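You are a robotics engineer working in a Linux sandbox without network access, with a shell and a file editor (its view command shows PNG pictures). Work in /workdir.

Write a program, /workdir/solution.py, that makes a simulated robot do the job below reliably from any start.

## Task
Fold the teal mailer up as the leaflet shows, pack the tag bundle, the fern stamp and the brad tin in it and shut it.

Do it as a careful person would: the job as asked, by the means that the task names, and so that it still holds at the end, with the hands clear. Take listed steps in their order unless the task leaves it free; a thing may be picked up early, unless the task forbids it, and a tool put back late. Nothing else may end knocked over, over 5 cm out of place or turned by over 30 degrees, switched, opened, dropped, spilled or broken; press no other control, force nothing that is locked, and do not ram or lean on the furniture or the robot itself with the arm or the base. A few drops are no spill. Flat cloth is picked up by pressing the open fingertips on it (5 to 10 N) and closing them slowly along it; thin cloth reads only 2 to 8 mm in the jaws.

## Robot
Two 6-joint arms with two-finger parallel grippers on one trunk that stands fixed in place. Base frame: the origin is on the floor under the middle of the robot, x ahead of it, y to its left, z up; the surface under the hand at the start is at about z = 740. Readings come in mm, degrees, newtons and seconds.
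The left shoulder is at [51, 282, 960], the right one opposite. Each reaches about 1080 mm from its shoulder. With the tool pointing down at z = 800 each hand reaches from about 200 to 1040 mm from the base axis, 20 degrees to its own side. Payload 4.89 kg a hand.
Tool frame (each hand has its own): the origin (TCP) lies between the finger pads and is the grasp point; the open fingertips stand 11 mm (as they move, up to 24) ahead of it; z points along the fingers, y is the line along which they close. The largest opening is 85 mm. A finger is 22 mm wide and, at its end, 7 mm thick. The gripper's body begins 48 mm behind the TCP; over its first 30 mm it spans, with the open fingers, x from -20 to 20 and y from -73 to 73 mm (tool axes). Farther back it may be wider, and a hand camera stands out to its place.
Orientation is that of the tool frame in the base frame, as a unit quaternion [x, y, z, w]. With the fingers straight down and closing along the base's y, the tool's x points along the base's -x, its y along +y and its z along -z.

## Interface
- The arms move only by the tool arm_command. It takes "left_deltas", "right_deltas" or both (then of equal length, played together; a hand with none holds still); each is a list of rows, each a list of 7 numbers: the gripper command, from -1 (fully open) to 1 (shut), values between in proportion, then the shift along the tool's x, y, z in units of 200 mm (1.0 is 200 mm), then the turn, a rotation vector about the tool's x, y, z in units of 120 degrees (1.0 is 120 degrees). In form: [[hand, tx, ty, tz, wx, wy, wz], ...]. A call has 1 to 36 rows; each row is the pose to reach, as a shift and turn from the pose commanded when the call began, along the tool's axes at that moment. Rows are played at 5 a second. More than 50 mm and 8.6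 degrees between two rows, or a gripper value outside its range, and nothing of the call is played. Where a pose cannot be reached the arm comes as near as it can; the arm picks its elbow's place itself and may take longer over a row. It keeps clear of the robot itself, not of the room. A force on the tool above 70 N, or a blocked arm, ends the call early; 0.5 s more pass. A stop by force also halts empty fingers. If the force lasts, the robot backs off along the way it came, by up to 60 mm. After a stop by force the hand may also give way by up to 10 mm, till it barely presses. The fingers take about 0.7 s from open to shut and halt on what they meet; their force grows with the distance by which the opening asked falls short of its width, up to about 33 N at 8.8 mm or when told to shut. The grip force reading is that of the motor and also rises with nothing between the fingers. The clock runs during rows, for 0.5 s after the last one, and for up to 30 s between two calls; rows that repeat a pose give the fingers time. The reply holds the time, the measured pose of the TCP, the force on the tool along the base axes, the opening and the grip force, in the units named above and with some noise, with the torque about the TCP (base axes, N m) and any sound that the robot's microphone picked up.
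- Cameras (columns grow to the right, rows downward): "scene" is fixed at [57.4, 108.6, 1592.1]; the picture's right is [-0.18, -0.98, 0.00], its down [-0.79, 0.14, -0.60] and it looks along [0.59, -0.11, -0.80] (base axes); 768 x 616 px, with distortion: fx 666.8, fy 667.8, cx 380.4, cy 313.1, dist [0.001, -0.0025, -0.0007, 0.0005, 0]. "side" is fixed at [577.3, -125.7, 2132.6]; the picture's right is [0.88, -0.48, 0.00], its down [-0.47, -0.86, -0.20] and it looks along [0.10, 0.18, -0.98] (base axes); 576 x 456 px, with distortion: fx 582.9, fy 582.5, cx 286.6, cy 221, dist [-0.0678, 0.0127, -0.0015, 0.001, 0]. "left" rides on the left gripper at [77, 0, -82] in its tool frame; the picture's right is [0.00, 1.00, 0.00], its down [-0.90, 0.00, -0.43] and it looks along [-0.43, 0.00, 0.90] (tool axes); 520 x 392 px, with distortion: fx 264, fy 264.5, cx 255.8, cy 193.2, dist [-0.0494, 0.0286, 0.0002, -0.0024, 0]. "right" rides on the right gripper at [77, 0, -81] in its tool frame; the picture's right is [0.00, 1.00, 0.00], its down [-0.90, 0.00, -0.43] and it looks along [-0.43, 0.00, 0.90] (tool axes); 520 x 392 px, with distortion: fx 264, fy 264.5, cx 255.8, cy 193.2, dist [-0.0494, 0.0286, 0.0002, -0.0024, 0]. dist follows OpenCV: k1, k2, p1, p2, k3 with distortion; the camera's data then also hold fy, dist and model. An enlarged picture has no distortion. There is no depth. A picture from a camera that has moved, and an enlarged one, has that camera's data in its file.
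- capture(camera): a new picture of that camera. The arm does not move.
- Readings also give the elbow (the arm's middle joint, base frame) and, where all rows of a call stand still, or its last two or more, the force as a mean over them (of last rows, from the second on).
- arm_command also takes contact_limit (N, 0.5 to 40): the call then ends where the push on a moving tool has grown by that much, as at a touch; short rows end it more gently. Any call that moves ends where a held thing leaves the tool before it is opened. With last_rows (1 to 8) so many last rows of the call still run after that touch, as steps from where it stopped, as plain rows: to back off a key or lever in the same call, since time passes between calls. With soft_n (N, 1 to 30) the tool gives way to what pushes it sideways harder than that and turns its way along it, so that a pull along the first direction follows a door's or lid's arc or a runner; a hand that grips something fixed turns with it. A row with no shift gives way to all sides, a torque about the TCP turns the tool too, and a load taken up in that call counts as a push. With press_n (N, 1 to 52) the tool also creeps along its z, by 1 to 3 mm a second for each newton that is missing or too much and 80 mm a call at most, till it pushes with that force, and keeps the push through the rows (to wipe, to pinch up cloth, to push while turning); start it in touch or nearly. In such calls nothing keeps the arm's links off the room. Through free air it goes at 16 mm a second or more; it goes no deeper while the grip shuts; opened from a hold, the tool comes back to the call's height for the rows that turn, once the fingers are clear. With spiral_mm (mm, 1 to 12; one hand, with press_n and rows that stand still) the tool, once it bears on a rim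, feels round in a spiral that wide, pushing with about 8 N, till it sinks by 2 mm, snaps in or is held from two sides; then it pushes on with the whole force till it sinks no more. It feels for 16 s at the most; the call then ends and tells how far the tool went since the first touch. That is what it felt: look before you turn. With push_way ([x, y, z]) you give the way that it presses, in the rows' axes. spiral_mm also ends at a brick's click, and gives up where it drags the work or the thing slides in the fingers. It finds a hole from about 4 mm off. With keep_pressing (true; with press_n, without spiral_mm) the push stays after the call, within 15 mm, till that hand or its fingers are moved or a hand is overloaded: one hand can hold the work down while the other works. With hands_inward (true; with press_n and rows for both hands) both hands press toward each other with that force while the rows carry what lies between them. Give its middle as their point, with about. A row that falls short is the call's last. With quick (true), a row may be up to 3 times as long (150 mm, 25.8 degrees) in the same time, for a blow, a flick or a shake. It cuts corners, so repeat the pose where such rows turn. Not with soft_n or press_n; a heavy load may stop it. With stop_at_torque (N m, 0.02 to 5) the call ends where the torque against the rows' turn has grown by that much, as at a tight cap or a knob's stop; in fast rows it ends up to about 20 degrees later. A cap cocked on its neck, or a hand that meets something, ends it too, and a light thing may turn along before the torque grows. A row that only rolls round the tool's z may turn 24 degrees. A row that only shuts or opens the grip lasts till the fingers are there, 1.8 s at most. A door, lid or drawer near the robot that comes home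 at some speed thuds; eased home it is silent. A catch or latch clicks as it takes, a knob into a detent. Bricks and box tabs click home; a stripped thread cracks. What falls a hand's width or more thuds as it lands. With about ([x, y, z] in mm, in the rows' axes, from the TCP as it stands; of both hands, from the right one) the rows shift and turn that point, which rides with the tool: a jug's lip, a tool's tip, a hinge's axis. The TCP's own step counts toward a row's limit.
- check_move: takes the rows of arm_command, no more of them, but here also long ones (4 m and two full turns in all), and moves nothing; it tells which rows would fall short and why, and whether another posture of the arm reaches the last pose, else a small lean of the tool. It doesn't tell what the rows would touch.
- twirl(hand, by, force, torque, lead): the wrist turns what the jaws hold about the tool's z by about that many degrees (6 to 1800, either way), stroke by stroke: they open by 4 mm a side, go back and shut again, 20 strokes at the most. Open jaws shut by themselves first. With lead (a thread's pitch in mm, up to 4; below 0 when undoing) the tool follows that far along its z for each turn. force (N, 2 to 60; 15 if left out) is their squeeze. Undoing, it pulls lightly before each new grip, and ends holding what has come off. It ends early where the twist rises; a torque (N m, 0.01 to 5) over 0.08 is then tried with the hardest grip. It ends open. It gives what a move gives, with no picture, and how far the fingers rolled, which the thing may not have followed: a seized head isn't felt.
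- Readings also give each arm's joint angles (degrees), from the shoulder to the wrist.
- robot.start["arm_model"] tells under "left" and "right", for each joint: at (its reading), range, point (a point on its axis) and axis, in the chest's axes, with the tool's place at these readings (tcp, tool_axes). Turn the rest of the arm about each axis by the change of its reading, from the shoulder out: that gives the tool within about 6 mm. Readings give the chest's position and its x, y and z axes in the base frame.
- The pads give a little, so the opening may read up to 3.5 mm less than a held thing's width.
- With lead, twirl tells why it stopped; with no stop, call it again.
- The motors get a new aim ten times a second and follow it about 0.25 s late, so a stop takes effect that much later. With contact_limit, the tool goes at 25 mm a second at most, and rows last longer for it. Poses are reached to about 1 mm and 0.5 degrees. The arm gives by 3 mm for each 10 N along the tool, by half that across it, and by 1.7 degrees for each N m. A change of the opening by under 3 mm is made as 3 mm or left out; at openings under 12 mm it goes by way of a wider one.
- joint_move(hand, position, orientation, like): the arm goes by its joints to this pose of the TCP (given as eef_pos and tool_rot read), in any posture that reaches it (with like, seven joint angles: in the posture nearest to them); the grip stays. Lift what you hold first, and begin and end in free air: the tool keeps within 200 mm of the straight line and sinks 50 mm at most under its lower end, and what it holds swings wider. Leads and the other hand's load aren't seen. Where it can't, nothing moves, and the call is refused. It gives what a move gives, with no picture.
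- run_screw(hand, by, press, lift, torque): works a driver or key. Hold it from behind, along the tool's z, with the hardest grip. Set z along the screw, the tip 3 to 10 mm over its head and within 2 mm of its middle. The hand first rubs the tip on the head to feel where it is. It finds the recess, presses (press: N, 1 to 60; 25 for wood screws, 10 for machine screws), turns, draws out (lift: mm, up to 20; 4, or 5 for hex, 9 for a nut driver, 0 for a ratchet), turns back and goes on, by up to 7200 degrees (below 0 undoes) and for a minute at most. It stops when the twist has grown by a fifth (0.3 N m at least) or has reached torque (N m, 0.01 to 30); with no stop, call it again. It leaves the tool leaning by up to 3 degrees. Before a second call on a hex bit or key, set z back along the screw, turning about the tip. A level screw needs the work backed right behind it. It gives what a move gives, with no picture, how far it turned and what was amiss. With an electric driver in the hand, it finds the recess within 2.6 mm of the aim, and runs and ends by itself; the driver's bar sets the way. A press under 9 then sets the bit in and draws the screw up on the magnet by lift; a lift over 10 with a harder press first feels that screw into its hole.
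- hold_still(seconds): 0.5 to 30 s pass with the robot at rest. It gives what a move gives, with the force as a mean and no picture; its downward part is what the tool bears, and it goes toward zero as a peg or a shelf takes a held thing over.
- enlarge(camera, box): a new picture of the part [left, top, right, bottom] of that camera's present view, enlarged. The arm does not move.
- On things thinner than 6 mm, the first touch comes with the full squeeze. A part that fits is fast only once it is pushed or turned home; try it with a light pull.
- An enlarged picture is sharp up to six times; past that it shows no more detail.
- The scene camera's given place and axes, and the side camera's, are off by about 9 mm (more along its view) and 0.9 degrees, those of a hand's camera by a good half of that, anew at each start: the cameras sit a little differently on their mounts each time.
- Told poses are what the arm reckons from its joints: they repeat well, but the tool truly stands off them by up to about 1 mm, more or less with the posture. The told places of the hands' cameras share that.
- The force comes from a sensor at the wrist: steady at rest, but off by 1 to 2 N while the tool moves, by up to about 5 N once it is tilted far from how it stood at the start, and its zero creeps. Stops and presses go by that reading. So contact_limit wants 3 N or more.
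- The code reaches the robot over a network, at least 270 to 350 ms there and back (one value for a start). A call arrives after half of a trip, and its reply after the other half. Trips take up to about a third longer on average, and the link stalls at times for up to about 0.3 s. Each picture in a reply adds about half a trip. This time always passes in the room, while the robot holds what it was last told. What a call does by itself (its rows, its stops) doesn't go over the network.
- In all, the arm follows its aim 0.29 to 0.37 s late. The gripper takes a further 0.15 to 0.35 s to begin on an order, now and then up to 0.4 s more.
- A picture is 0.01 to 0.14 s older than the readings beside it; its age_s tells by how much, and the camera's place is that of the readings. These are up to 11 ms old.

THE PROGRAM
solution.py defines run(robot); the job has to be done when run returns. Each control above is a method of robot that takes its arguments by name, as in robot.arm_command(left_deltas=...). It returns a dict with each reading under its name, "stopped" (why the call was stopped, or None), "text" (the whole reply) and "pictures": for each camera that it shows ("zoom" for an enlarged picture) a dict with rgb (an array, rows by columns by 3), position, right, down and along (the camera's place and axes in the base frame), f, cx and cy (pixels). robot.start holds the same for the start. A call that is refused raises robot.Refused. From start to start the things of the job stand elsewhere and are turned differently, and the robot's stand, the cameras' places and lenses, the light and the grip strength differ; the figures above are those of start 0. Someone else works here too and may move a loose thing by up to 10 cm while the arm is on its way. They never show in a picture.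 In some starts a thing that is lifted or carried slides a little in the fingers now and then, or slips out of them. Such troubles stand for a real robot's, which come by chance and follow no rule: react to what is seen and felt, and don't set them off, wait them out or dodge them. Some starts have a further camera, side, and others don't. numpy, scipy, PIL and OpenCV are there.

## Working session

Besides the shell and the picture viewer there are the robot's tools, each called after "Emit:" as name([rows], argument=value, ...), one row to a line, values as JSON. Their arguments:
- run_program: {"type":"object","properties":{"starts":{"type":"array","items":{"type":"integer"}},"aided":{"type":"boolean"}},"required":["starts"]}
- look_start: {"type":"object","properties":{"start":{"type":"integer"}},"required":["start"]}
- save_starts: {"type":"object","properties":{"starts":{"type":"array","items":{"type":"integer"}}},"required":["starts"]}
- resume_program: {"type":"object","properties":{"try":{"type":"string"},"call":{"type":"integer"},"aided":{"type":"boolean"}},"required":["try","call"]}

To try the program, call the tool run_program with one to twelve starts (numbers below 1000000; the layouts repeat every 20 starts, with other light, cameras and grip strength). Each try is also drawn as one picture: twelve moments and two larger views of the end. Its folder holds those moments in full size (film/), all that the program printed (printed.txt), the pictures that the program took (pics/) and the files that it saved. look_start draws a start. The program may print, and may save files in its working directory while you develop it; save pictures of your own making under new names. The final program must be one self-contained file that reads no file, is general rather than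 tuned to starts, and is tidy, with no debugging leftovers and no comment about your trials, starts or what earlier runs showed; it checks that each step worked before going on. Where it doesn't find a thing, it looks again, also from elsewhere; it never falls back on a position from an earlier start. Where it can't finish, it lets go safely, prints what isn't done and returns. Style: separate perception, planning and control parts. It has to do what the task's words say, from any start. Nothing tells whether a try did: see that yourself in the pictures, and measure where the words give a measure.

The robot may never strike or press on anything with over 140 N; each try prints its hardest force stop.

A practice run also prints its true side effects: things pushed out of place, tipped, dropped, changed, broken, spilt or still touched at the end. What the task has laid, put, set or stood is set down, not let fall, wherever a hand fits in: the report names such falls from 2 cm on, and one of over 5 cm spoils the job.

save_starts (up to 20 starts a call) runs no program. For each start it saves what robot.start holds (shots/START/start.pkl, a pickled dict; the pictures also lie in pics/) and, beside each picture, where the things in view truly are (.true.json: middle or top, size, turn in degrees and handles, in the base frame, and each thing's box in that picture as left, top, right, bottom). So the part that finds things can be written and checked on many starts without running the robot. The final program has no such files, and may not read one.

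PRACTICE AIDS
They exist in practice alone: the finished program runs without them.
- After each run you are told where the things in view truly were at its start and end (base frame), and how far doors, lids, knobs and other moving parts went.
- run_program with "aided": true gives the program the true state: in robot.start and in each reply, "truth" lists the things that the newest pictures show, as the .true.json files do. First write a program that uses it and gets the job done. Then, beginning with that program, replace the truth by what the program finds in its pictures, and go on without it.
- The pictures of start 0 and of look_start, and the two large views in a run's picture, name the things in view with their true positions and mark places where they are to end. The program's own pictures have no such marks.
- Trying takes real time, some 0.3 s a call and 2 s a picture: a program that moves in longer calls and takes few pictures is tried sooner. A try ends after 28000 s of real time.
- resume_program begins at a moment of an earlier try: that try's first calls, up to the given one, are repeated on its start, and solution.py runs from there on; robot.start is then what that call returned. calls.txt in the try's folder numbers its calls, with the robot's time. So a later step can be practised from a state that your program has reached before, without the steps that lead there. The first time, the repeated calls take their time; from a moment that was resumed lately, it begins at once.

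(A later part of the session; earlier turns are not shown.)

View /workdir/tmp/sheet0.png

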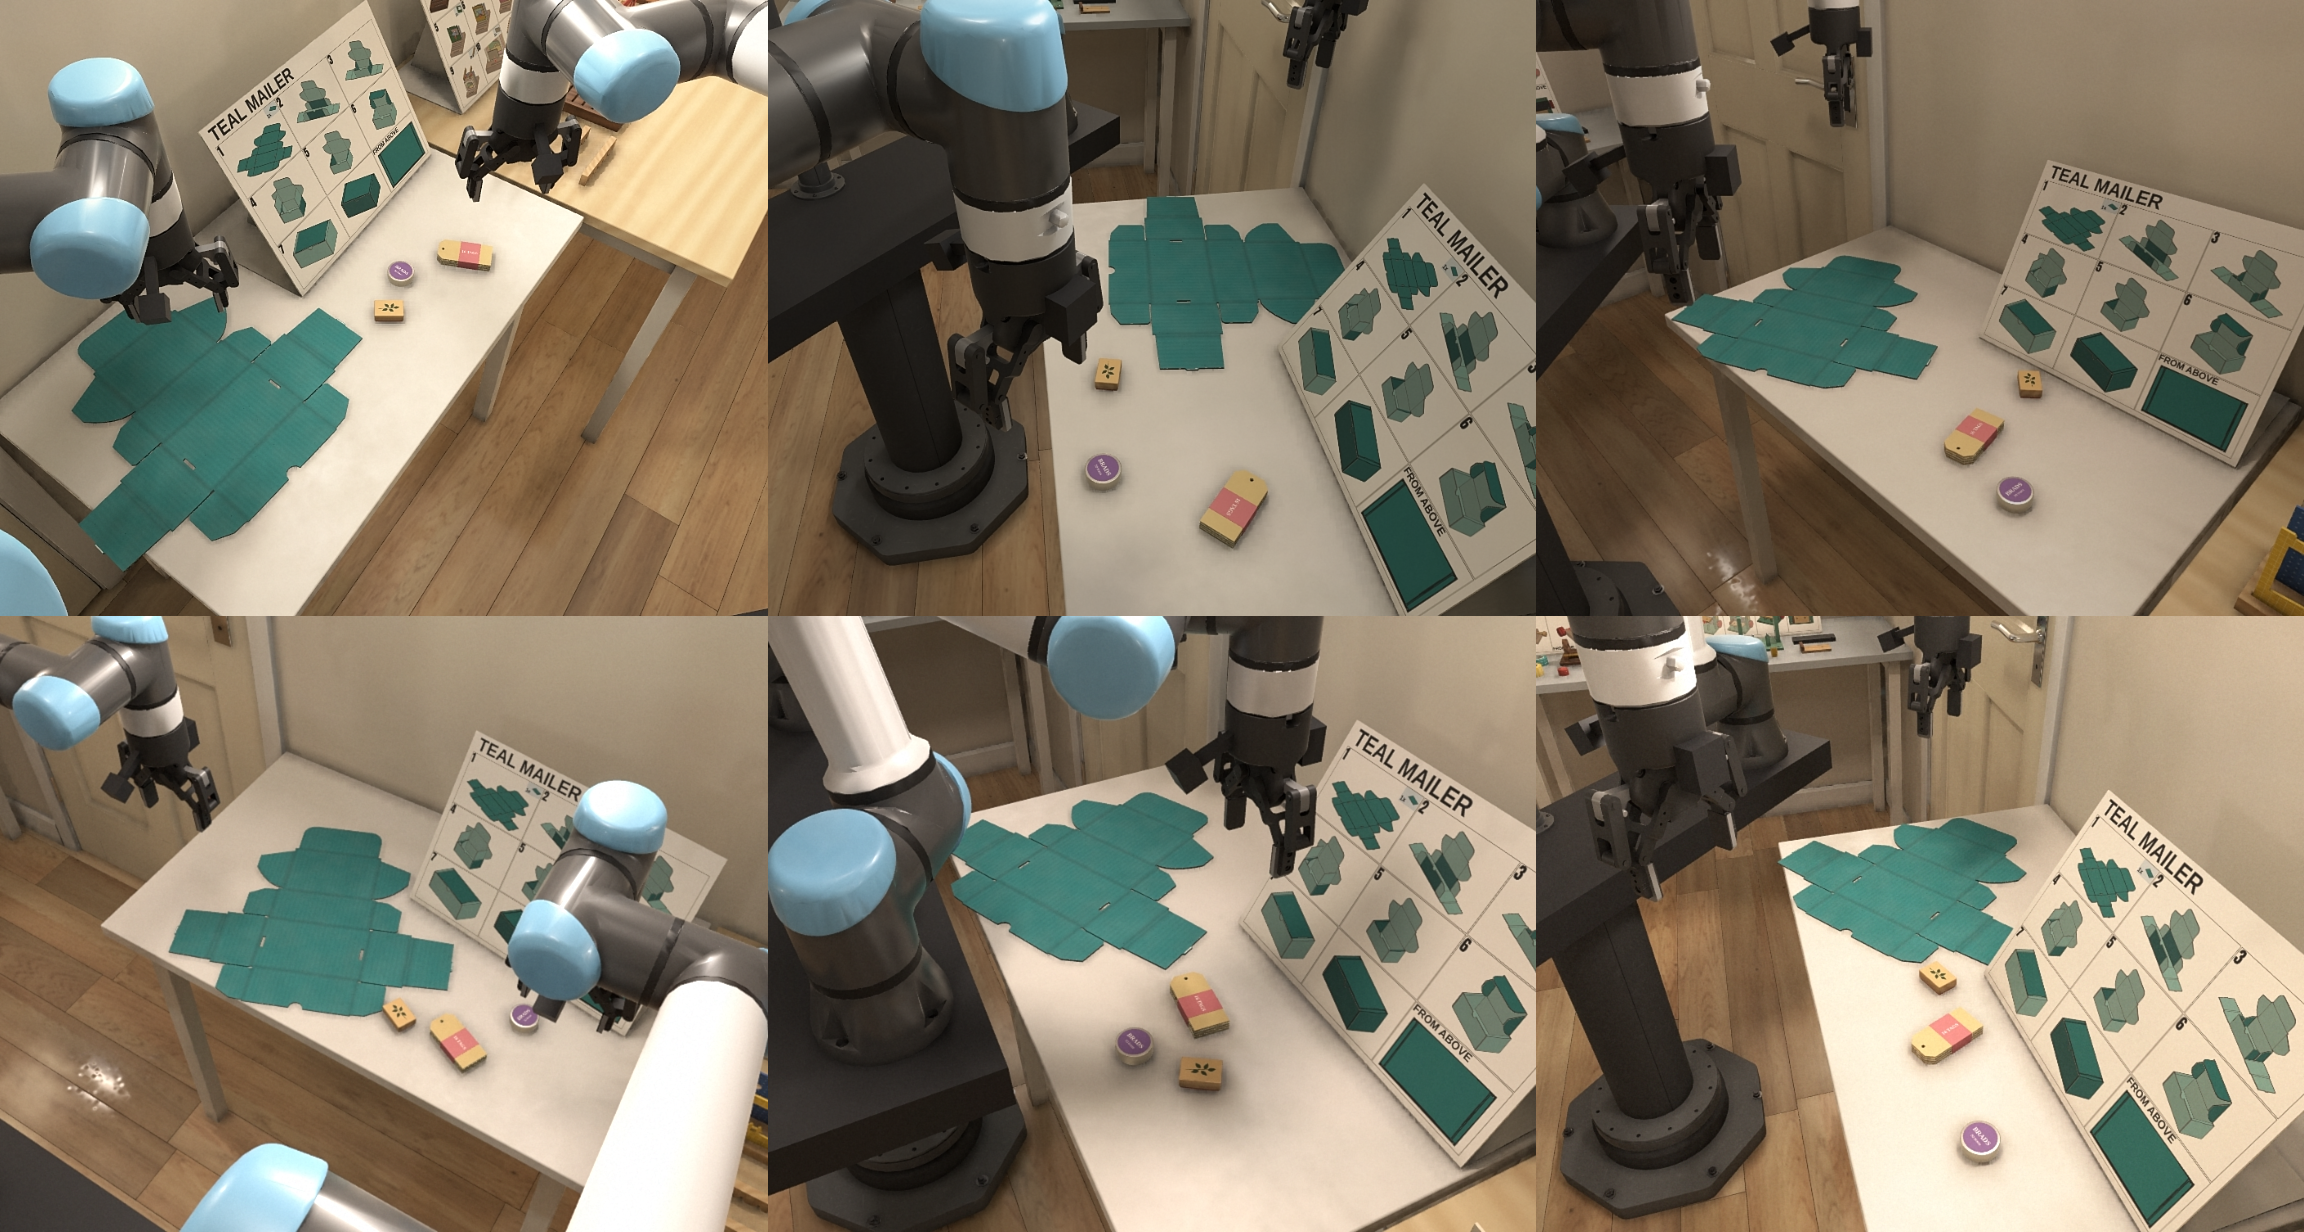

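View /workdir/tmp/sheet6.png

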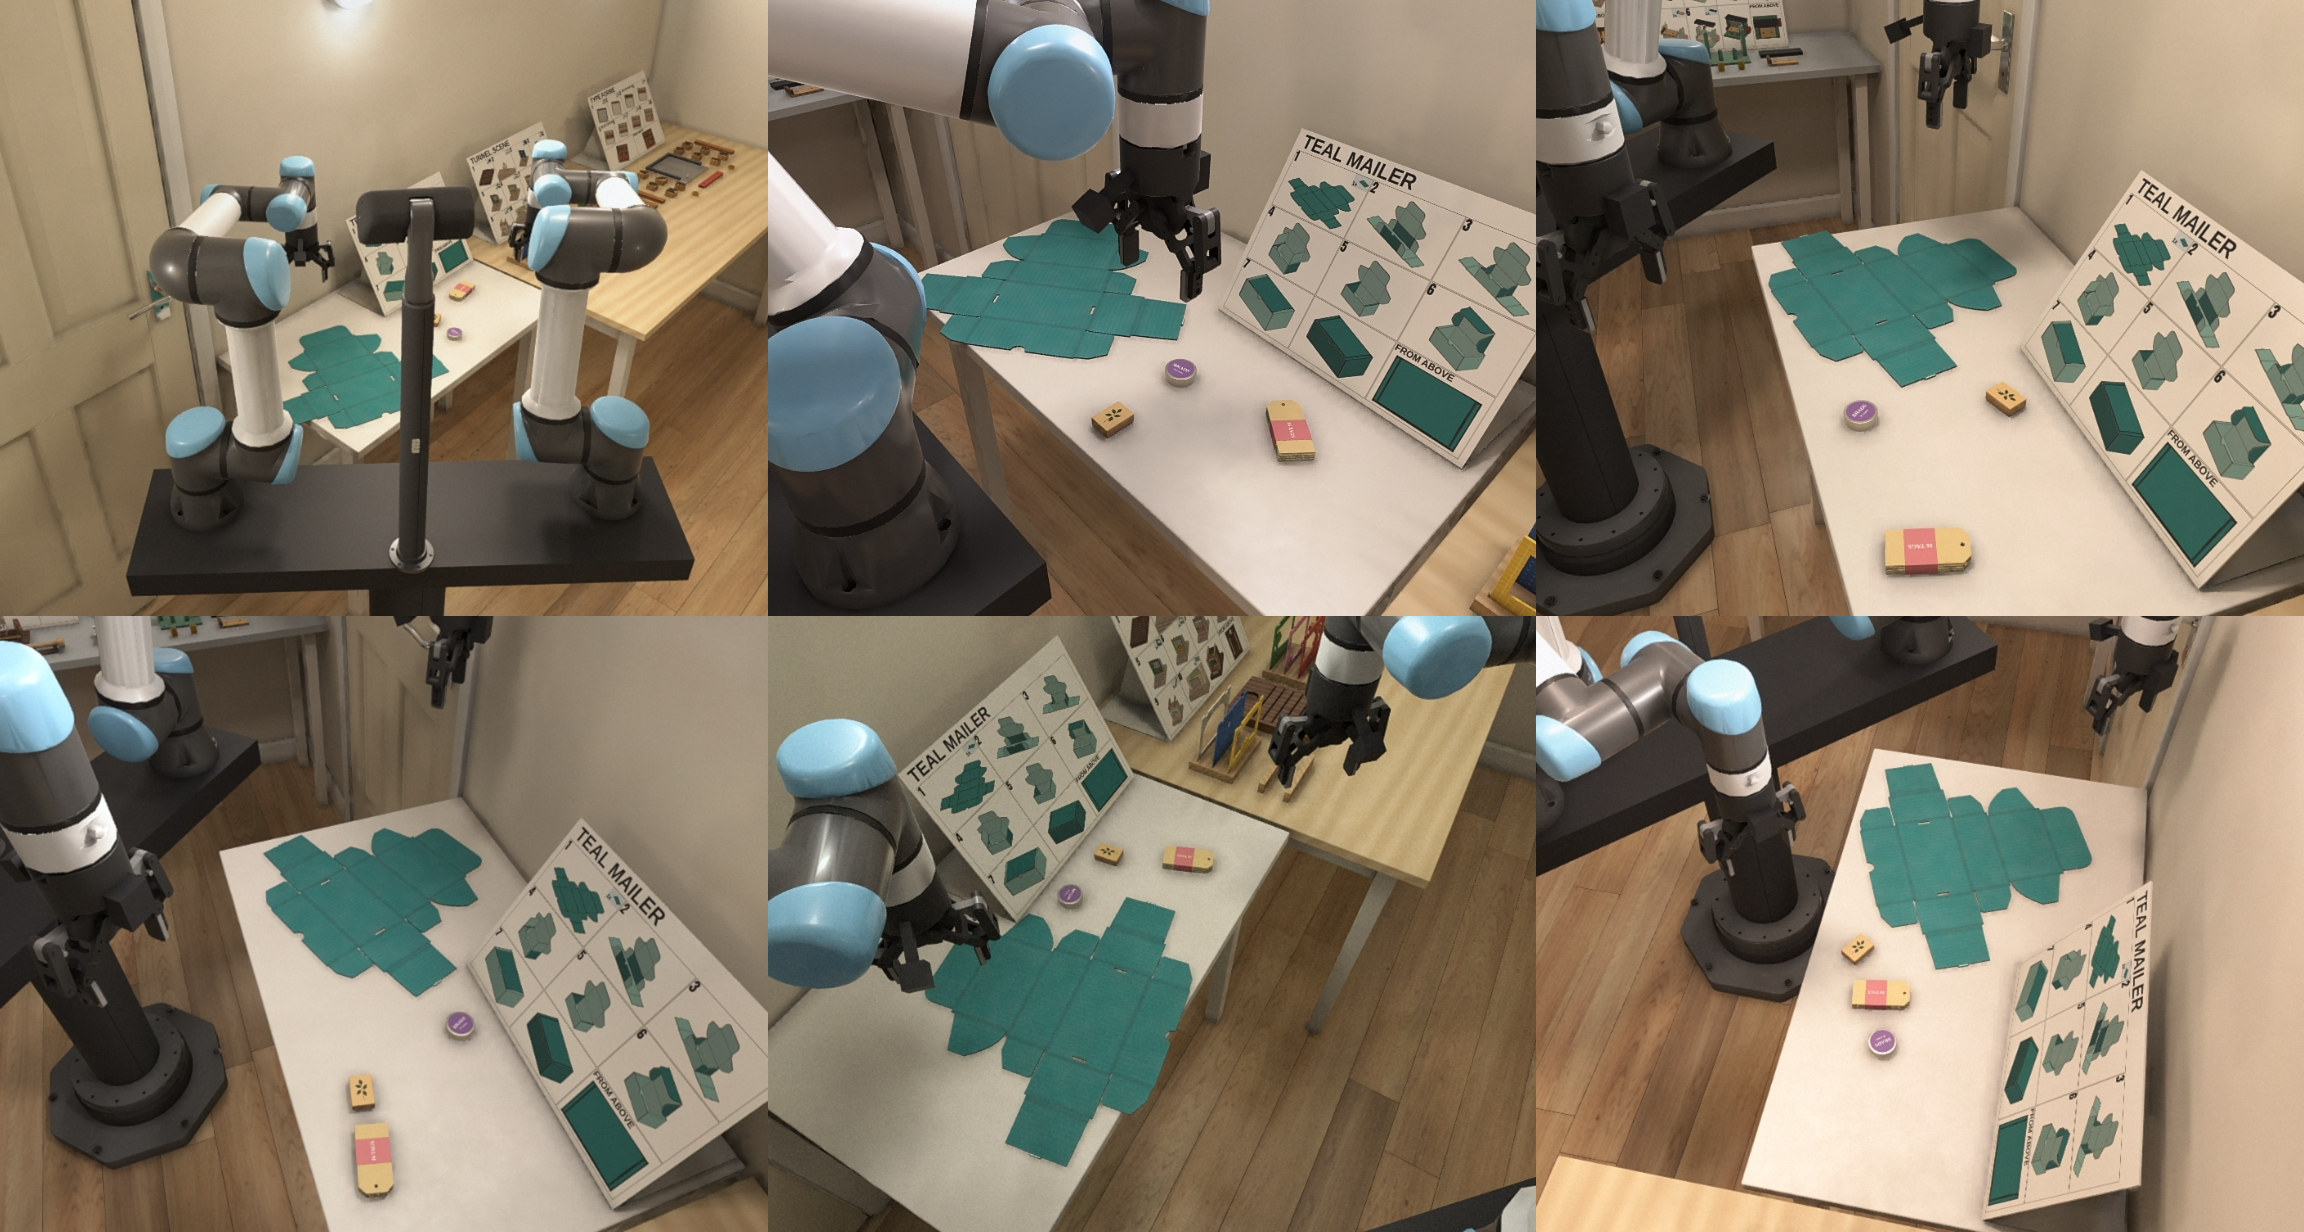

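View /workdir/tmp/sheet12.png

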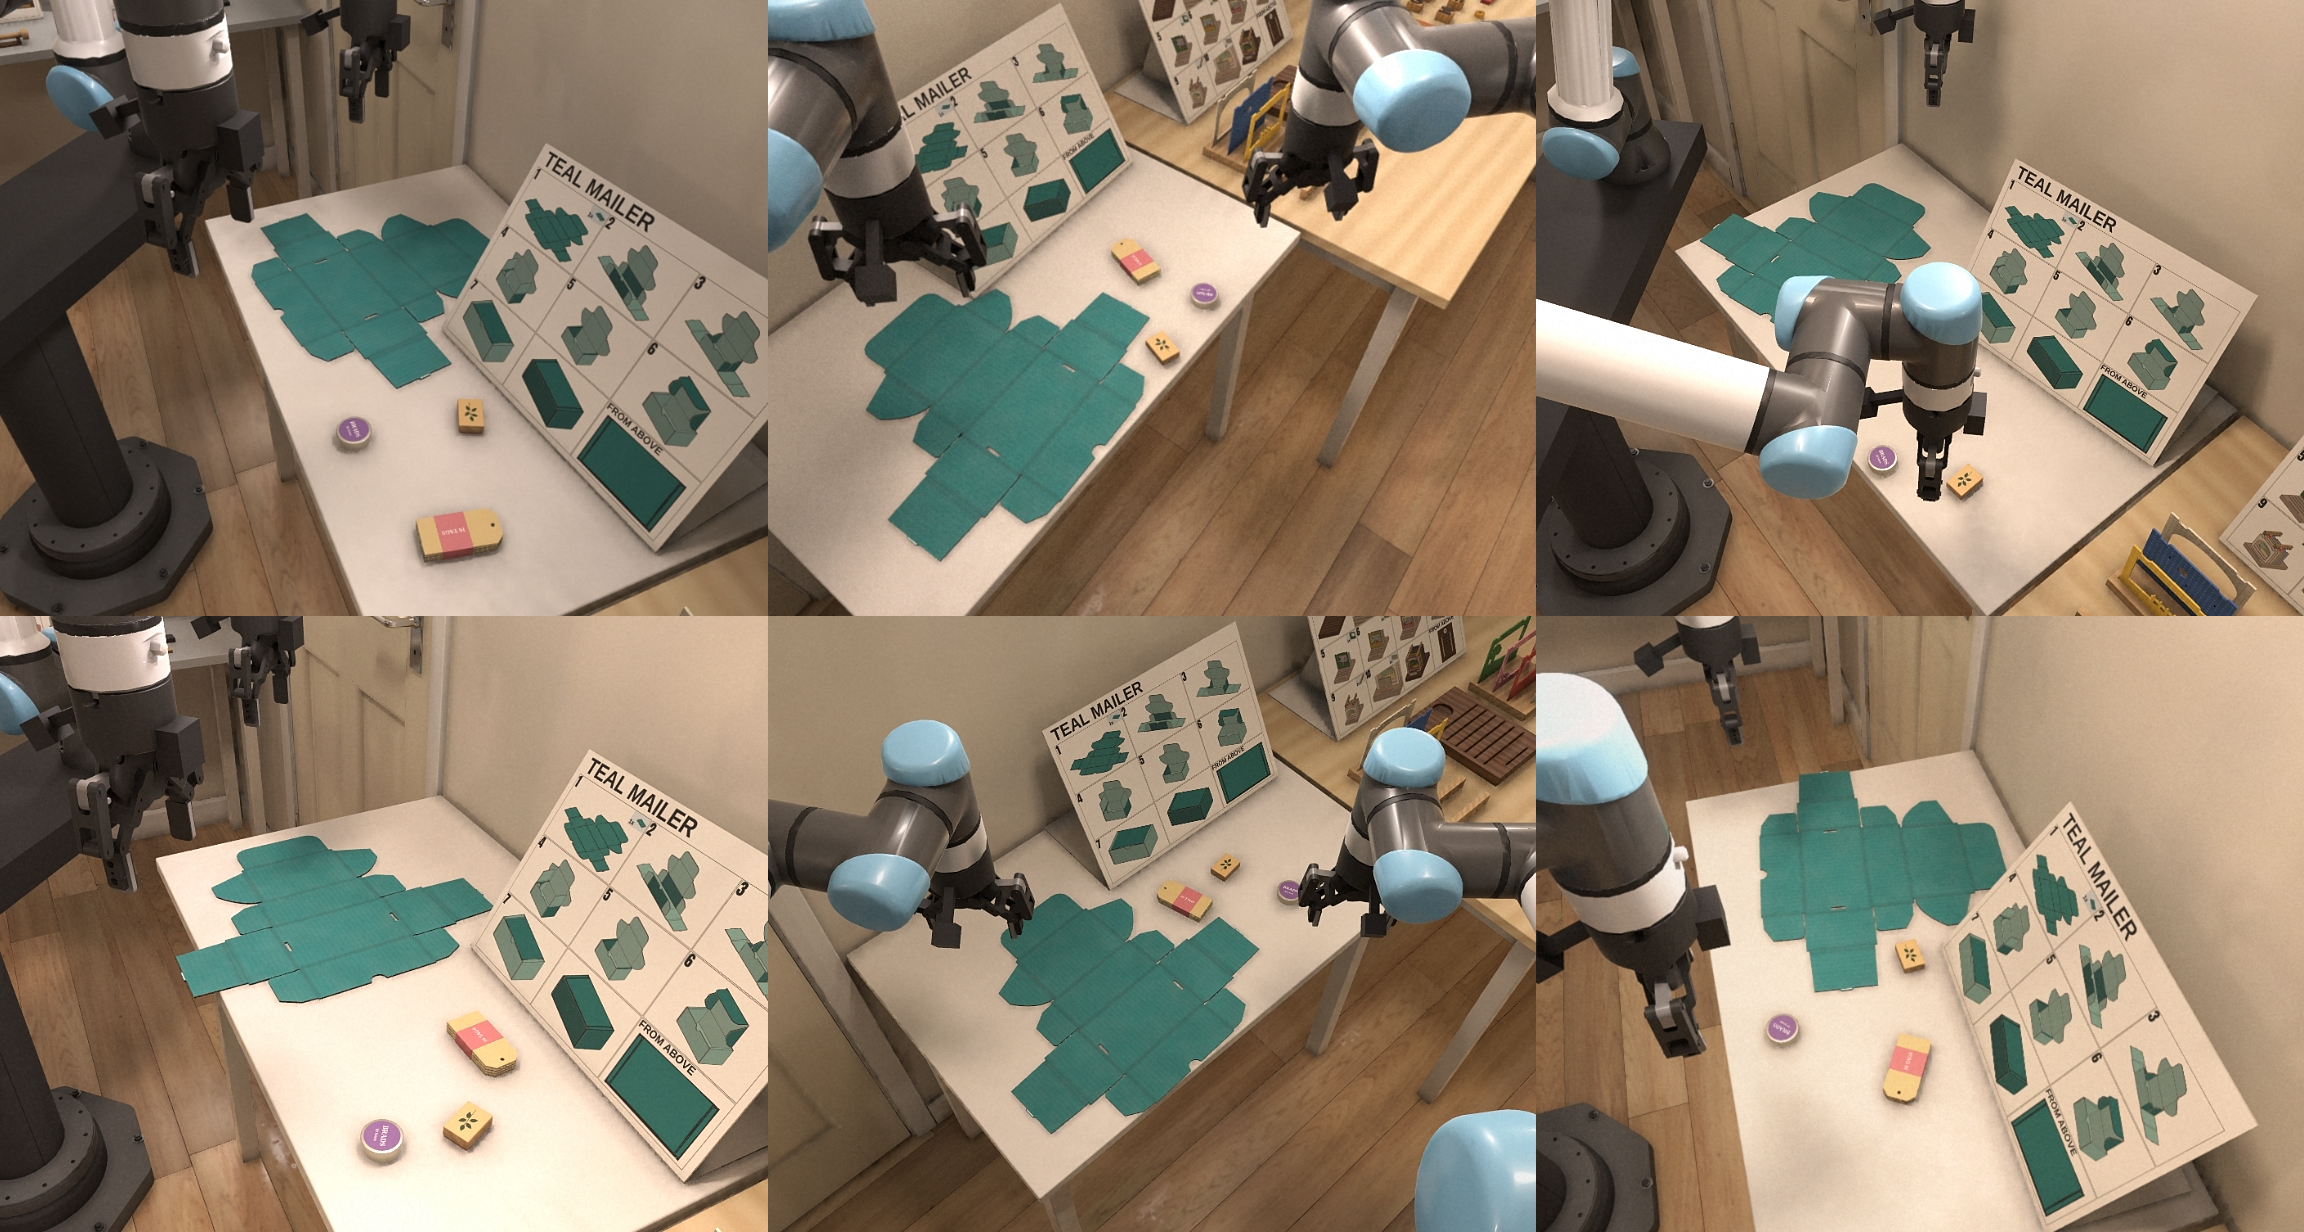

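```bash
cd /workdir; python3 -c "
import json,pickle,glob
import numpy as np
for i in range(20):
    T={}
    for f in glob.glob(f'shots/{i}/pics/*.true.json'):
        for t in json.load(open(f))['things']: T[t['name']]=t
    s=pickle.load(open(f'shots/{i}/start.pkl','rb'))
    m=T['teal mailer']
    print(i,list(s['pictures']),m['centre'],m['size'],m['yaw'],[ (T[k]['centre'],T[k]['yaw']) for k in ['tag bundle','fern stamp','brad tin'] if k in T])
    print('     L',s['left_eef_pos'],s['left_tool_rot'],'R',s['right_eef_pos'],s['right_tool_rot'],'scene',s['pictures']['scene']['position'], [T[k]['size'] for k in ['tag bundle','fern stamp','brad tin'] if k in T])
    names=set(T)
print(names)
"
```

```text
0 ['scene', 'right', 'left', 'side'] [528.0, 232.0, 741.0] [176.0, 103.0, 3.0] -49.0 [([777.0, -167.0, 748.0], -110.0), ([681.0, -19.0, 748.0], -99.0), ([754.0, -53.0, 748.0], -142.0)]
     L [557.2, 254.1, 980.8] [0.0, 1.0, 0.0, 0.0] R [657.9, -166.1, 1009.4] [-0.001, 1.0, -0.001, 0.0] scene [  57.4  108.6 1592.1] [[90.0, 44.0, 16.0], [46.0, 32.0, 17.0], [44.0, 44.0, 16.0]]
1 ['scene', 'right', 'left', 'side'] [518.0, 246.0, 741.0] [176.0, 103.0, 3.0] -53.0 [([817.0, -96.0, 748.0], -90.0), ([571.0, -18.0, 748.0], -60.0), ([664.0, -149.0, 748.0], -26.0)]
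     L [637.9, 355.6, 1076.0] [0.0, 1.0, 0.0, 0.0] R [685.7, -255.1, 1015.2] [0.001, 1.0, 0.001, 0.0] scene [ 971.7 -524.1 1440.9] [[90.0, 44.0, 16.0], [46.0, 32.0, 17.0], [44.0, 44.0, 16.0]]
2 ['scene', 'right', 'left', 'side'] [543.0, 150.0, 741.0] [176.0, 103.0, 3.0] -21.0 [([816.0, -104.0, 748.0], 56.0), ([905.0, 7.0, 748.0], 88.0), ([859.0, -204.0, 748.0], 42.0)]
     L [616.2, 289.5, 1068.7] [0.0, 1.0, 0.0, 0.0] R [527.8, -189.6, 1042.9] [0.0, 1.0, 0.0, 0.001] scene [ 753.  -758.5 1353.9] [[90.0, 44.0, 16.0], [46.0, 32.0, 17.0], [44.0, 44.0, 16.0]]
3 ['scene', 'right', 'left', 'side'] [648.0, 160.0, 741.0] [176.0, 103.0, 3.0] -68.0 [([610.0, -126.0, 748.0], -115.0), ([606.0, -30.0, 748.0], 63.0), ([699.0, -194.0, 748.0], -16.0)]
     L [572.5, 309.4, 1030.1] [0.0, 1.0, 0.001, 0.0] R [551.0, -272.2, 1032.6] [0.0, 1.0, 0.0, 0.0] scene [ -12.2 -368.  1802. ] [[90.0, 44.0, 16.0], [46.0, 32.0, 17.0], [44.0, 44.0, 16.0]]
4 ['scene', 'right', 'left', 'side'] [337.0, -216.0, 741.0] [176.0, 103.0, 3.0] -63.0 [([404.0, -516.0, 748.0], -95.0), ([359.0, -612.0, 748.0], -32.0), ([308.0, -544.0, 748.0], -75.0)]
     L [554.8, -79.2, 1000.8] [0.0, 1.0, 0.0, 0.0] R [454.3, -537.9, 984.9] [-0.001, 1.0, 0.0, 0.0] scene [  100.1 -1071.6  1414.6] [[90.0, 44.0, 16.0], [46.0, 32.0, 17.0], [44.0, 44.0, 16.0]]
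5 ['scene', 'right', 'left', 'side'] [534.0, 199.0, 741.0] [176.0, 103.0, 3.0] -8.0 [([749.0, -34.0, 748.0], 69.0), ([690.0, 57.0, 748.0], -24.0), ([854.0, -153.0, 748.0], -26.0)]
     L [561.3, 295.7, 1013.1] [0.0, 1.0, 0.0, 0.0] R [587.7, -228.6, 1072.8] [0.0, 1.0, 0.0, 0.0] scene [1014.3 -576.6 1399.7] [[90.0, 44.0, 16.0], [46.0, 32.0, 17.0], [44.0, 44.0, 16.0]]
6 ['scene', 'right', 'left', 'side'] [490.0, 84.0, 741.0] [176.0, 103.0, 3.0] -64.0 [([918.0, -214.0, 748.0], -37.0), ([774.0, -119.0, 748.0], -18.0), ([704.0, -171.0, 748.0], -141.0)]
     L [514.7, 221.8, 1066.8] [0.0, 1.0, 0.0, 0.0] R [608.6, -351.2, 1054.0] [0.0, 1.0, 0.0, 0.0] scene [-1166.1    89.2  2121.1] [[90.0, 44.0, 16.0], [46.0, 32.0, 17.0], [44.0, 44.0, 16.0]]
7 ['scene', 'right', 'left', 'side'] [448.0, -138.0, 741.0] [176.0, 103.0, 3.0] -54.0 [([515.0, -580.0, 748.0], -130.0), ([361.0, -415.0, 748.0], -1.0), ([489.0, -411.0, 748.0], -78.0)]
     L [560.1, -22.7, 1002.1] [0.0, 1.0, 0.0, 0.0] R [390.1, -467.2, 989.5] [0.0, 1.0, 0.0, 0.0] scene [  -9.3 -905.4 1373.7] [[90.0, 44.0, 16.0], [46.0, 32.0, 17.0], [44.0, 44.0, 16.0]]
8 ['scene', 'right', 'left', 'side'] [588.0, 190.0, 741.0] [176.0, 103.0, 3.0] -33.0 [([902.0, -198.0, 748.0], -150.0), ([893.0, 62.0, 748.0], -24.0), ([736.0, -53.0, 748.0], 82.0)]
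     L [691.7, 288.5, 1039.3] [0.0, 1.0, 0.0, 0.0] R [585.1, -239.9, 1003.6] [0.0, 1.0, 0.0, 0.0] scene [1092.4 -609.2 1372.4] [[90.0, 44.0, 16.0], [46.0, 32.0, 17.0], [44.0, 44.0, 16.0]]
9 ['scene', 'right', 'left', 'side'] [570.0, 216.0, 741.0] [176.0, 103.0, 3.0] -26.0 [([806.0, -191.0, 748.0], 120.0), ([751.0, -112.0, 748.0], 122.0), ([839.0, 50.0, 748.0], 71.0)]
     L [651.2, 423.4, 1078.4] [0.0, 1.0, 0.0, 0.0] R [556.1, -230.0, 1068.3] [0.001, 1.0, 0.0, 0.001] scene [ 943.7 -481.9 1544.9] [[90.0, 44.0, 16.0], [46.0, 32.0, 17.0], [44.0, 44.0, 16.0]]
10 ['scene', 'right', 'left', 'side'] [554.0, 30.0, 741.0] [176.0, 103.0, 3.0] -35.0 [([816.0, -194.0, 748.0], 66.0), ([866.0, -56.0, 748.0], 51.0), ([788.0, 31.0, 748.0], 141.0)]
     L [522.2, 203.6, 1009.3] [0.0, 1.0, 0.0, 0.0] R [665.4, -311.6, 1047.8] [0.0, 1.0, 0.0, 0.0] scene [ 113.1   78.7 1579.9] [[90.0, 44.0, 16.0], [46.0, 32.0, 17.0], [44.0, 44.0, 16.0]]
11 ['scene', 'right', 'left', 'side'] [513.0, 149.0, 741.0] [176.0, 103.0, 3.0] -22.0 [([699.0, -82.0, 748.0], -126.0), ([607.0, -68.0, 748.0], 103.0), ([770.0, -127.0, 748.0], -97.0)]
     L [643.3, 390.2, 1053.0] [0.0, 1.0, 0.0, 0.0] R [532.9, -173.4, 999.5] [0.0, 1.0, 0.0, 0.0] scene [1229.4 -408.4 1894. ] [[90.0, 44.0, 16.0], [46.0, 32.0, 17.0], [44.0, 44.0, 16.0]]
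12 ['scene', 'right', 'left', 'side'] [544.0, 195.0, 741.0] [176.0, 103.0, 3.0] -36.0 [([848.0, -159.0, 748.0], -147.0), ([808.0, 9.0, 748.0], -70.0), ([681.0, -74.0, 748.0], -47.0)]
     L [551.2, 287.7, 1015.2] [0.0, 1.0, 0.0, 0.0] R [592.6, -158.5, 1080.1] [0.0, 1.0, 0.0, 0.0] scene [ 928.6 -575.6 1432.2] [[90.0, 44.0, 16.0], [46.0, 32.0, 17.0], [44.0, 44.0, 16.0]]
13 ['scene', 'right', 'left', 'side'] [580.0, 102.0, 741.0] [176.0, 103.0, 3.0] -42.0 [([836.0, -73.0, 748.0], -153.0), ([654.0, -94.0, 748.0], 26.0), ([746.0, -175.0, 748.0], 73.0)]
     L [533.0, 174.1, 1069.8] [0.0, 1.0, 0.0, 0.0] R [641.5, -252.3, 1016.9] [0.0, 1.0, 0.0, 0.0] scene [  76.3    5.  1582.1] [[90.0, 44.0, 16.0], [46.0, 32.0, 17.0], [44.0, 44.0, 16.0]]
14 ['scene', 'right', 'left', 'side'] [449.0, 206.0, 741.0] [176.0, 103.0, 3.0] -28.0 [([728.0, -51.0, 748.0], -159.0), ([758.0, -180.0, 748.0], -131.0), ([633.0, -158.0, 748.0], -60.0)]
     L [655.3, 338.6, 1076.1] [0.0, 1.0, 0.0, -0.001] R [716.0, -281.7, 971.7] [0.0, 1.0, 0.0, 0.0] scene [ 740.5 -795.3 1839.1] [[90.0, 44.0, 16.0], [46.0, 32.0, 17.0], [44.0, 44.0, 16.0]]
15 ['scene', 'right', 'left', 'side'] [658.0, 119.0, 741.0] [176.0, 103.0, 3.0] 46.0 [([898.0, -41.0, 748.0], 138.0), ([911.0, -165.0, 748.0], -111.0), ([833.0, -213.0, 748.0], -80.0)]
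     L [511.6, 228.6, 1013.0] [0.0, 1.0, 0.0, 0.0] R [627.3, -220.1, 1054.9] [-0.004, 1.0, -0.001, -0.002] scene [1005.2 -701.6 1396.9] [[90.0, 44.0, 16.0], [46.0, 32.0, 17.0], [44.0, 44.0, 16.0]]
16 ['scene', 'right', 'left', 'side'] [587.0, 16.0, 741.0] [176.0, 103.0, 3.0] -42.0 [([813.0, -40.0, 748.0], -119.0), ([889.0, -111.0, 748.0], -36.0), ([840.0, -223.0, 748.0], -110.0)]
     L [520.4, 208.2, 1073.1] [0.0, 1.0, 0.0, 0.0] R [600.3, -259.3, 1016.9] [0.0, 1.0, -0.001, 0.0] scene [ -28.2  -61.1 1902.6] [[90.0, 44.0, 16.0], [46.0, 32.0, 17.0], [44.0, 44.0, 16.0]]
17 ['scene', 'right', 'left', 'side'] [719.0, 170.0, 741.0] [176.0, 103.0, 3.0] -99.0 [([731.0, -199.0, 748.0], 58.0), ([786.0, -31.0, 748.0], -88.0), ([585.0, -98.0, 748.0], 134.0)]
     L [610.6, 266.4, 987.3] [0.0, 1.0, -0.001, 0.0] R [517.5, -215.1, 1068.0] [-0.001, 1.0, 0.0, 0.0] scene [ 612.2 -553.5 1588.1] [[90.0, 44.0, 16.0], [46.0, 32.0, 17.0], [44.0, 44.0, 16.0]]
18 ['scene', 'right', 'left', 'side'] [414.0, 156.0, 741.0] [176.0, 103.0, 3.0] -40.0 [([813.0, -110.0, 748.0], -41.0), ([630.0, -90.0, 748.0], 35.0), ([676.0, -146.0, 748.0], -135.0)]
     L [598.5, 249.7, 1032.9] [0.0, 1.0, 0.0, 0.0] R [610.3, -191.2, 1045.6] [0.0, 1.0, 0.0, 0.0] scene [-182.   117.3 1446.2] [[90.0, 44.0, 16.0], [46.0, 32.0, 17.0], [44.0, 44.0, 16.0]]
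19 ['scene', 'right', 'left', 'side'] [579.0, 223.0, 741.0] [176.0, 103.0, 3.0] -44.0 [([842.0, -183.0, 748.0], 98.0), ([836.0, 56.0, 748.0], 41.0), ([737.0, -157.0, 748.0], -60.0)]
     L [587.9, 265.0, 1013.5] [0.0, 1.0, 0.0, 0.001] R [576.4, -192.2, 1070.8] [0.0, 1.0, 0.0, 0.001] scene [ 773.5 -567.  1506.9] [[90.0, 44.0, 16.0], [46.0, 32.0, 17.0], [44.0, 44.0, 16.0]]
{'teal mailer left front ear', 'teal mailer left outer wall', 'brad tin', 'tag bundle', 'teal mailer left inner wall', 'teal mailer left wall top', 'fern stamp', 'teal mailer', 'teal mailer right back ear', 'teal mailer inside', 'teal mailer back wall', 'teal mailer lid', 'teal mailer left back ear', 'teal mailer front wall', 'teal mailer right outer wall', 'teal mailer left lid wing'}
```

```bash
cd /workdir; cat > solution.py <<'EOF'
import numpy as np, json
from PIL import Image
from scipy.spatial.transform import Rotation as Rot

def run(robot):
    s=robot.start
    for t in s['truth'] if 'truth' in s else []:
        print(t)
    r=robot.enlarge(camera='scene',box=[520,125,770,325])
    print(r['text'])
    print({k:(type(v)) for k,v in r.items()})
    for name,box in dict(a=[490,160,630,272],b=[570,170,700,274],c=[660,200,768,300],d=[470,205,580,290],e=[540,225,660,320],f=[640,280,760,376],g=[450,250,560,340],h=[520,300,630,390],i=[590,335,730,465]).items():
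        r=robot.enlarge(camera='scene',box=box)
        p=r['pictures']['zoom']
        print({k:(v if k!='rgb' else v.shape) for k,v in p.items()})
        Image.fromarray(p['rgb']).save(f'leaf_{name}.png')
EOF
```

```text
(no output)
```

Emit:
run_program(starts=[7], aided=true)

```text
start 7: the program crashed; ended at 0 s after 1 calls; force stops 0; side effects: none; picture: runs/002_start7/film.png
truly, at the start (base frame, mm): teal mailer middle [448.0, -138.0, 741.0], turned -54.0 degrees; tag bundle middle [515.0, -580.0, 748.0], turned -130.0 degrees; teal mailer inside top [451.0, -136.0, 743.0], turned -54.0 degrees; fern stamp middle [361.0, -415.0, 748.0], turned -1.0 degrees; brad tin middle [489.0, -411.0, 748.0], turned -78.0 degrees; teal mailer lid middle [584.0, -40.0, 741.0], turned to -0.0 degrees (shut 90.0, open 0.0); teal mailer left lid wing middle [524.0, 43.0, 741.0], turned to 0.0 degrees (shut 90.0, open 0.0); teal mailer back wall middle [517.0, -88.0, 741.0], turned to -0.0 degrees (shut 90.0, open 0.0); teal mailer tuck flap middle [649.0, 7.0, 741.0], turned to -0.0 degrees (shut 90.0, open 0.0); teal mailer left back ear middle [452.0, -2.0, 741.0], turned to 0.0 degrees (shut 90.0, open 0.0); teal mailer right lid wing middle [643.0, -122.0, 741.0], turned to 0.0 degrees (shut 90.0, open 0.0); teal mailer right back ear middle [578.0, -177.0, 741.0], turned to 0.0 degrees (shut 90.0, open 0.0); teal mailer right front ear middle [443.0, -274.0, 741.0], turned to -0.0 degrees (shut 90.0, open 0.0); teal mailer left outer wall middle [376.0, -39.0, 741.0], turned to -0.0 degrees (shut 90.0, open 0.0); teal mailer left wall top middle [355.0, -9.0, 741.0], turned to -0.0 degrees (shut 90.0, open 0.0); teal mailer right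 outer wall middle [519.0, -237.0, 741.0], turned to -0.0 degrees (shut 90.0, open 0.0)
truly, at the end (base frame, mm): teal mailer middle [448.0, -138.0, 741.0], turned -54.0 degrees; tag bundle middle [515.0, -580.0, 748.0], turned -130.0 degrees; teal mailer inside top [451.0, -136.0, 743.0], turned -54.0 degrees; fern stamp middle [361.0, -415.0, 748.0], turned -1.0 degrees; brad tin middle [489.0, -411.0, 748.0], turned -78.0 degrees; teal mailer lid middle [584.0, -40.0, 741.0], turned to -0.0 degrees (shut 90.0, open 0.0); teal mailer left lid wing middle [524.0, 43.0, 741.0], turned to 0.0 degrees (shut 90.0, open 0.0); teal mailer back wall middle [517.0, -88.0, 741.0], turned to -0.0 degrees (shut 90.0, open 0.0); teal mailer tuck flap middle [649.0, 7.0, 741.0], turned to -0.0 degrees (shut 90.0, open 0.0); teal mailer left back ear middle [452.0, -2.0, 741.0], turned to 0.0 degrees (shut 90.0, open 0.0); teal mailer right lid wing middle [643.0, -122.0, 741.0], turned to 0.0 degrees (shut 90.0, open 0.0); teal mailer right back ear middle [578.0, -177.0, 741.0], turned to 0.0 degrees (shut 90.0, open 0.0); teal mailer right front ear middle [443.0, -274.0, 741.0], turned to -0.0 degrees (shut 90.0, open 0.0); teal mailer left outer wall middle [376.0, -39.0, 741.0], turned to -0.0 degrees (shut 90.0, open 0.0); teal mailer left wall top middle [355.0, -9.0, 741.0], turned to -0.0 degrees (shut 90.0, open 0.0); teal mailer right outer wall middle [519.0, -237.0, 741.0], turned to -0.0 degrees (shut 90.0, open 0.0)
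truly, parts that move: teal mailer lid turns from 90 (shut) to 0 (open) degrees: -0 at the start, -0 to -0 on the way, -0 at the end; teal mailer left lid wing turns from 90 (shut) to 0 (open) degrees: 0 at the start, 0 to 0 on the way, 0 at the end; teal mailer back wall turns from 90 (shut) to 0 (open) degrees: -0 at the start, -0 to -0 on the way, -0 at the end; teal mailer tuck flap turns from 90 (shut) to 0 (open) degrees: -0 at the start, -0 to -0 on the way, -0 at the end; teal mailer left back ear turns from 90 (shut) to 0 (open) degrees: 0 at the start, 0 to 0 on the way, 0 at the end; teal mailer right lid wing turns from 90 (shut) to 0 (open) degrees: 0 at the start, 0 to 0 on the way, 0 at the end; teal mailer right back ear turns from 90 (shut) to 0 (open) degrees: 0 at the start, 0 to 0 on the way, 0 at the end; teal mailer right front ear turns from 90 (shut) to 0 (open) degrees: -0 at the start, -0 to -0 on the way, -0 at the end
], 'now': 0.0, 'shut_open': [90.0, 0.0]}
{'name': 'teal mailer back wall', 'centre': [517.0, -88.0, 741.0], 'moves': 'turns', 'axis': [0.59, -0.81, 0.0], 'pivot': [489.0, -108.0, 741.0], 'now': -0.0, 'shut_open': [90.0, 0.0]}
{'name': 'teal mailer tuck flap', 'centre': [649.0, 7.0, 741.0], 'handles': [[667.0, 20.0, 741.0]], 'moves': 'turns', 'axis': [0.59, -0.81, 0.0], 'pivot': [625.0, -10.0, 741.0], 'now': -0.0, 'shut_open': [90.0, 0.0]}
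{'name': 'teal mailer left back ear', 'centre': [452.0, -2.0, 741.0], 'handles': [[440.0, 9.0, 741.0]], 'moves': 'turns', 'axis': [0.81, 0.59, 0.0], 'pivot': [468.0, -19.0, 741.0], 'now': 0.0, 'shut_open': [90.0, 0.0]}
{'name': 'teal mailer right lid wing', 'centre': [643.0, -122.0, 741.0], 'handles': [[666.0, -137.0, 741.0]], 'moves': 'turns', 'axis': [-0.81, -0.59, 0.0], 'pivot': [628.0, -103.0, 741.0], 'now': 0.0, 'shut_open': [90.0, 0.0]}
{'name': 'teal mailer right back ear', 'centre': [578.0, -177.0, 741.0], 'handles': [[585.0, -192.0, 741.0]], 'moves': 'turns', 'axis': [-0.81, -0.59, 0.0], 'pivot': [567.0, -157.0, 741.0], 'now': 0.0, 'shut_open': [90.0, 0.0]}
{'name': 'teal mailer right front ear', 'centre': [443.0, -274.0, 741.0], 'handles': [[456.0, -286.0, 741.0]], 'moves': 'turns', 'axis': [-0.81, -0.59, 0.0], 'pivot': [428.0, -257.0, 741.0], 'now': -0.0, 'shut_open': [90.0, 0.0]}
{'name': 'teal mailer left outer wall', 'centre': [376.0, -39.0, 741.0], 'moves': 'turns', 'axis': [0.81, 0.59, 0.0], 'pivot': [396.0, -67.0, 741.0], 'now': -0.0, 'shut_open': [90.0, 0.0]}
{'name': 'teal mailer left wall top', 'centre': [355.0, -9.0, 741.0], 'moves': 'turns', 'axis': [0.81, 0.59, 0.0], 'pivot': [357.0, -12.0, 741.0], 'now': -0.0, 'shut_open': [90.0, 0.0]}
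{'name': 'teal mailer right outer wall', 'centre': [519.0, -237.0, 741.0], 'moves': 'turns', 'axis': [-0.81, -0.59, 0.0], 'pivot': [499.0, -210.0, 741.0], 'now': -0.0, 'shut_open': [90.0, 0.0]}
Traceback (most recent call last):
  File "solution.py", line 9, in run
    r=robot.enlarge(camera='scene',box=[520,125,770,325])
Refused: 770 is not a number from 0 to 768
```

```bash
cd /workdir; cat > solution.py <<'EOF'
import numpy as np, json
from PIL import Image
from scipy.spatial.transform import Rotation as Rot

def run(robot):
    s=robot.start
    log=open('log.txt','w')
    for name,box in dict(all=[440,120,768,475],a=[500,160,620,256],b=[580,180,690,274],c=[668,210,768,320],d=[470,205,570,285],e=[550,235,650,325],f=[640,285,750,380],g=[450,250,550,340],h=[520,300,630,390],i=[590,335,730,465]).items():
        r=robot.enlarge(camera='scene',box=box)
        p=r['pictures']['zoom']
        print(r['text'],{k:(v if k!='rgb' else v.shape) for k,v in p.items()},list(r),file=log)
        Image.fromarray(p['rgb']).save(f'leaf_{name}.png')
EOF
```

```text
(no output)
```

Emit:
run_program(starts=[7])

```text
start 7: the program ran to its end; ended at 7 s after 10 calls; force stops 0; side effects: none; picture: runs/003_start7/film.png
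truly, at the start (base frame, mm): teal mailer middle [448.0, -138.0, 741.0], turned -54.0 degrees; tag bundle middle [515.0, -580.0, 748.0], turned -130.0 degrees; teal mailer inside top [451.0, -136.0, 743.0], turned -54.0 degrees; fern stamp middle [361.0, -415.0, 748.0], turned -1.0 degrees; brad tin middle [489.0, -411.0, 748.0], turned -78.0 degrees; teal mailer lid middle [584.0, -40.0, 741.0], turned to -0.0 degrees (shut 90.0, open 0.0); teal mailer left lid wing middle [524.0, 43.0, 741.0], turned to 0.0 degrees (shut 90.0, open 0.0); teal mailer back wall middle [517.0, -88.0, 741.0], turned to -0.0 degrees (shut 90.0, open 0.0); teal mailer tuck flap middle [649.0, 7.0, 741.0], turned to -0.0 degrees (shut 90.0, open 0.0); teal mailer left back ear middle [452.0, -2.0, 741.0], turned to 0.0 degrees (shut 90.0, open 0.0); teal mailer right lid wing middle [643.0, -122.0, 741.0], turned to 0.0 degrees (shut 90.0, open 0.0); teal mailer right back ear middle [578.0, -177.0, 741.0], turned to 0.0 degrees (shut 90.0, open 0.0); teal mailer right front ear middle [443.0, -274.0, 741.0], turned to -0.0 degrees (shut 90.0, open 0.0); teal mailer left outer wall middle [376.0, -39.0, 741.0], turned to -0.0 degrees (shut 90.0, open 0.0); teal mailer left wall top middle [355.0, -9.0, 741.0], turned to -0.0 degrees (shut 90.0, open 0.0); teal mailer right outer wall middle [519.0, -237.0, 741.0], turned to -0.0 degrees (shut 90.0, open 0.0)
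truly, at the end (base frame, mm): teal mailer middle [448.0, -138.0, 741.0], turned -54.0 degrees; tag bundle middle [515.0, -580.0, 748.0], turned -130.0 degrees; teal mailer inside top [451.0, -136.0, 743.0], turned -54.0 degrees; fern stamp middle [361.0, -415.0, 748.0], turned -1.0 degrees; brad tin middle [489.0, -411.0, 748.0], turned -78.0 degrees; teal mailer lid middle [584.0, -40.0, 741.0], turned to -0.0 degrees (shut 90.0, open 0.0); teal mailer left lid wing middle [524.0, 43.0, 741.0], turned to 0.0 degrees (shut 90.0, open 0.0); teal mailer back wall middle [517.0, -88.0, 741.0], turned to -0.0 degrees (shut 90.0, open 0.0); teal mailer tuck flap middle [649.0, 7.0, 741.0], turned to -0.0 degrees (shut 90.0, open 0.0); teal mailer left back ear middle [452.0, -2.0, 741.0], turned to 0.0 degrees (shut 90.0, open 0.0); teal mailer right lid wing middle [643.0, -122.0, 741.0], turned to 0.0 degrees (shut 90.0, open 0.0); teal mailer right back ear middle [578.0, -177.0, 741.0], turned to 0.0 degrees (shut 90.0, open 0.0); teal mailer right front ear middle [443.0, -274.0, 741.0], turned to -0.0 degrees (shut 90.0, open 0.0); teal mailer left outer wall middle [376.0, -39.0, 741.0], turned to -0.0 degrees (shut 90.0, open 0.0); teal mailer left wall top middle [355.0, -9.0, 741.0], turned to -0.0 degrees (shut 90.0, open 0.0); teal mailer right outer wall middle [519.0, -237.0, 741.0], turned to -0.0 degrees (shut 90.0, open 0.0)
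truly, parts that move: teal mailer lid turns from 90 (shut) to 0 (open) degrees: -0 at the start, -0 to -0 on the way, -0 at the end; teal mailer left lid wing turns from 90 (shut) to 0 (open) degrees: 0 at the start, 0 to 0 on the way, 0 at the end; teal mailer back wall turns from 90 (shut) to 0 (open) degrees: -0 at the start, -0 to -0 on the way, -0 at the end; teal mailer tuck flap turns from 90 (shut) to 0 (open) degrees: -0 at the start, -0 to -0 on the way, -0 at the end; teal mailer left back ear turns from 90 (shut) to 0 (open) degrees: 0 at the start, 0 to 0 on the way, 0 at the end; teal mailer right lid wing turns from 90 (shut) to 0 (open) degrees: 0 at the start, 0 to 0 on the way, 0 at the end; teal mailer right back ear turns from 90 (shut) to 0 (open) degrees: 0 at the start, 0 to 0 on the way, 0 at the end; teal mailer right front ear turns from 90 (shut) to 0 (open) degrees: -0 at the start, -0 to -0 on the way, -0 at the end
```

```bash
cd /workdir; ls runs runs/*; head -c 1500 runs/003*/log.txt
```

```text
runs:
002_start7
003_start7

runs/002_start7:
film
film.png
pics
printed.txt
solution.py

runs/003_start7:
calls.txt
film
film.png
leaf_a.png
leaf_all.png
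leaf_b.png
leaf_c.png
leaf_d.png
leaf_e.png
leaf_f.png
leaf_g.png
leaf_h.png
leaf_i.png
log.txt
pics
printed.txt
solution.py
1.73 times; it has an f, cx and cy of its own {'position': array([  -9.3, -905.4, 1373.7]), 'right': array([ 0.7463, -0.6656,  0.    ]), 'down': array([-0.3954, -0.4434, -0.8044]), 'along': array([ 0.5353,  0.6003, -0.5941]), 'f': 1131.1, 'cx': 87.9, 'cy': 333.8, 'age_s': 0.101, 'rgb': (614, 768, 3)} ['stopped', 'text', '1.73 times; it has an f, cx and cy of its own', 'pictures']
6.40 times; it has an f, cx and cy of its own {'position': array([  -9.3, -905.4, 1373.7]), 'right': array([ 0.7463, -0.6656,  0.    ]), 'down': array([-0.3954, -0.4434, -0.8044]), 'along': array([ 0.5353,  0.6003, -0.5941]), 'f': 4179.9, 'cx': -765.5, 'cy': 978.5, 'age_s': 0.085, 'rgb': (614, 768, 3)} ['stopped', 'text', '6.40 times; it has an f, cx and cy of its own', 'pictures']
6.55 times; it has an f, cx and cy of its own {'position': array([  -9.3, -905.4, 1373.7]), 'right': array([ 0.7463, -0.6656,  0.    ]), 'down': array([-0.3954, -0.4434, -0.8044]), 'along': array([ 0.5353,  0.6003, -0.5941]), 'f': 4273.1, 'cx': -1281.6, 'cy': 869.0, 'age_s': 0.089, 'rgb': (614, 768, 3)} ['stopped', 'text', '6.55 times; it has an f, cx and cy of its own', 'pictures']
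5.60 times; it has an f, cx and cy of its own {'position': array([  -9.3, -905.4, 1373.7]), 'right': array([ 0.7463, -0.6656,  0.    ]), 'down': array([-0.3954, -0.4434, -0.8044]), 'along': array([ 0.5353,  0.6003, -0.5941]), 'f': 3652.7, 'cx': -1428.0, 'cy': 574.9, 'age_s': 0.093, 'rgb': (614, 768, 3)} ['stopped', 'text', '5.60 times; it has a
```

```bash
cd /workdir; python3 -c "
from PIL import Image
ims=[Image.open(f'runs/003_start7/leaf_{c}.png').resize((640,512)) for c in 'abcdefghi']
W=Image.new('RGB',(640*3,512*3))
for j,im in enumerate(ims): W.paste(im,((j%3)*640,(j//3)*512))
W.save('tmp/leaf.png')
"
```

```text
(no output)
```

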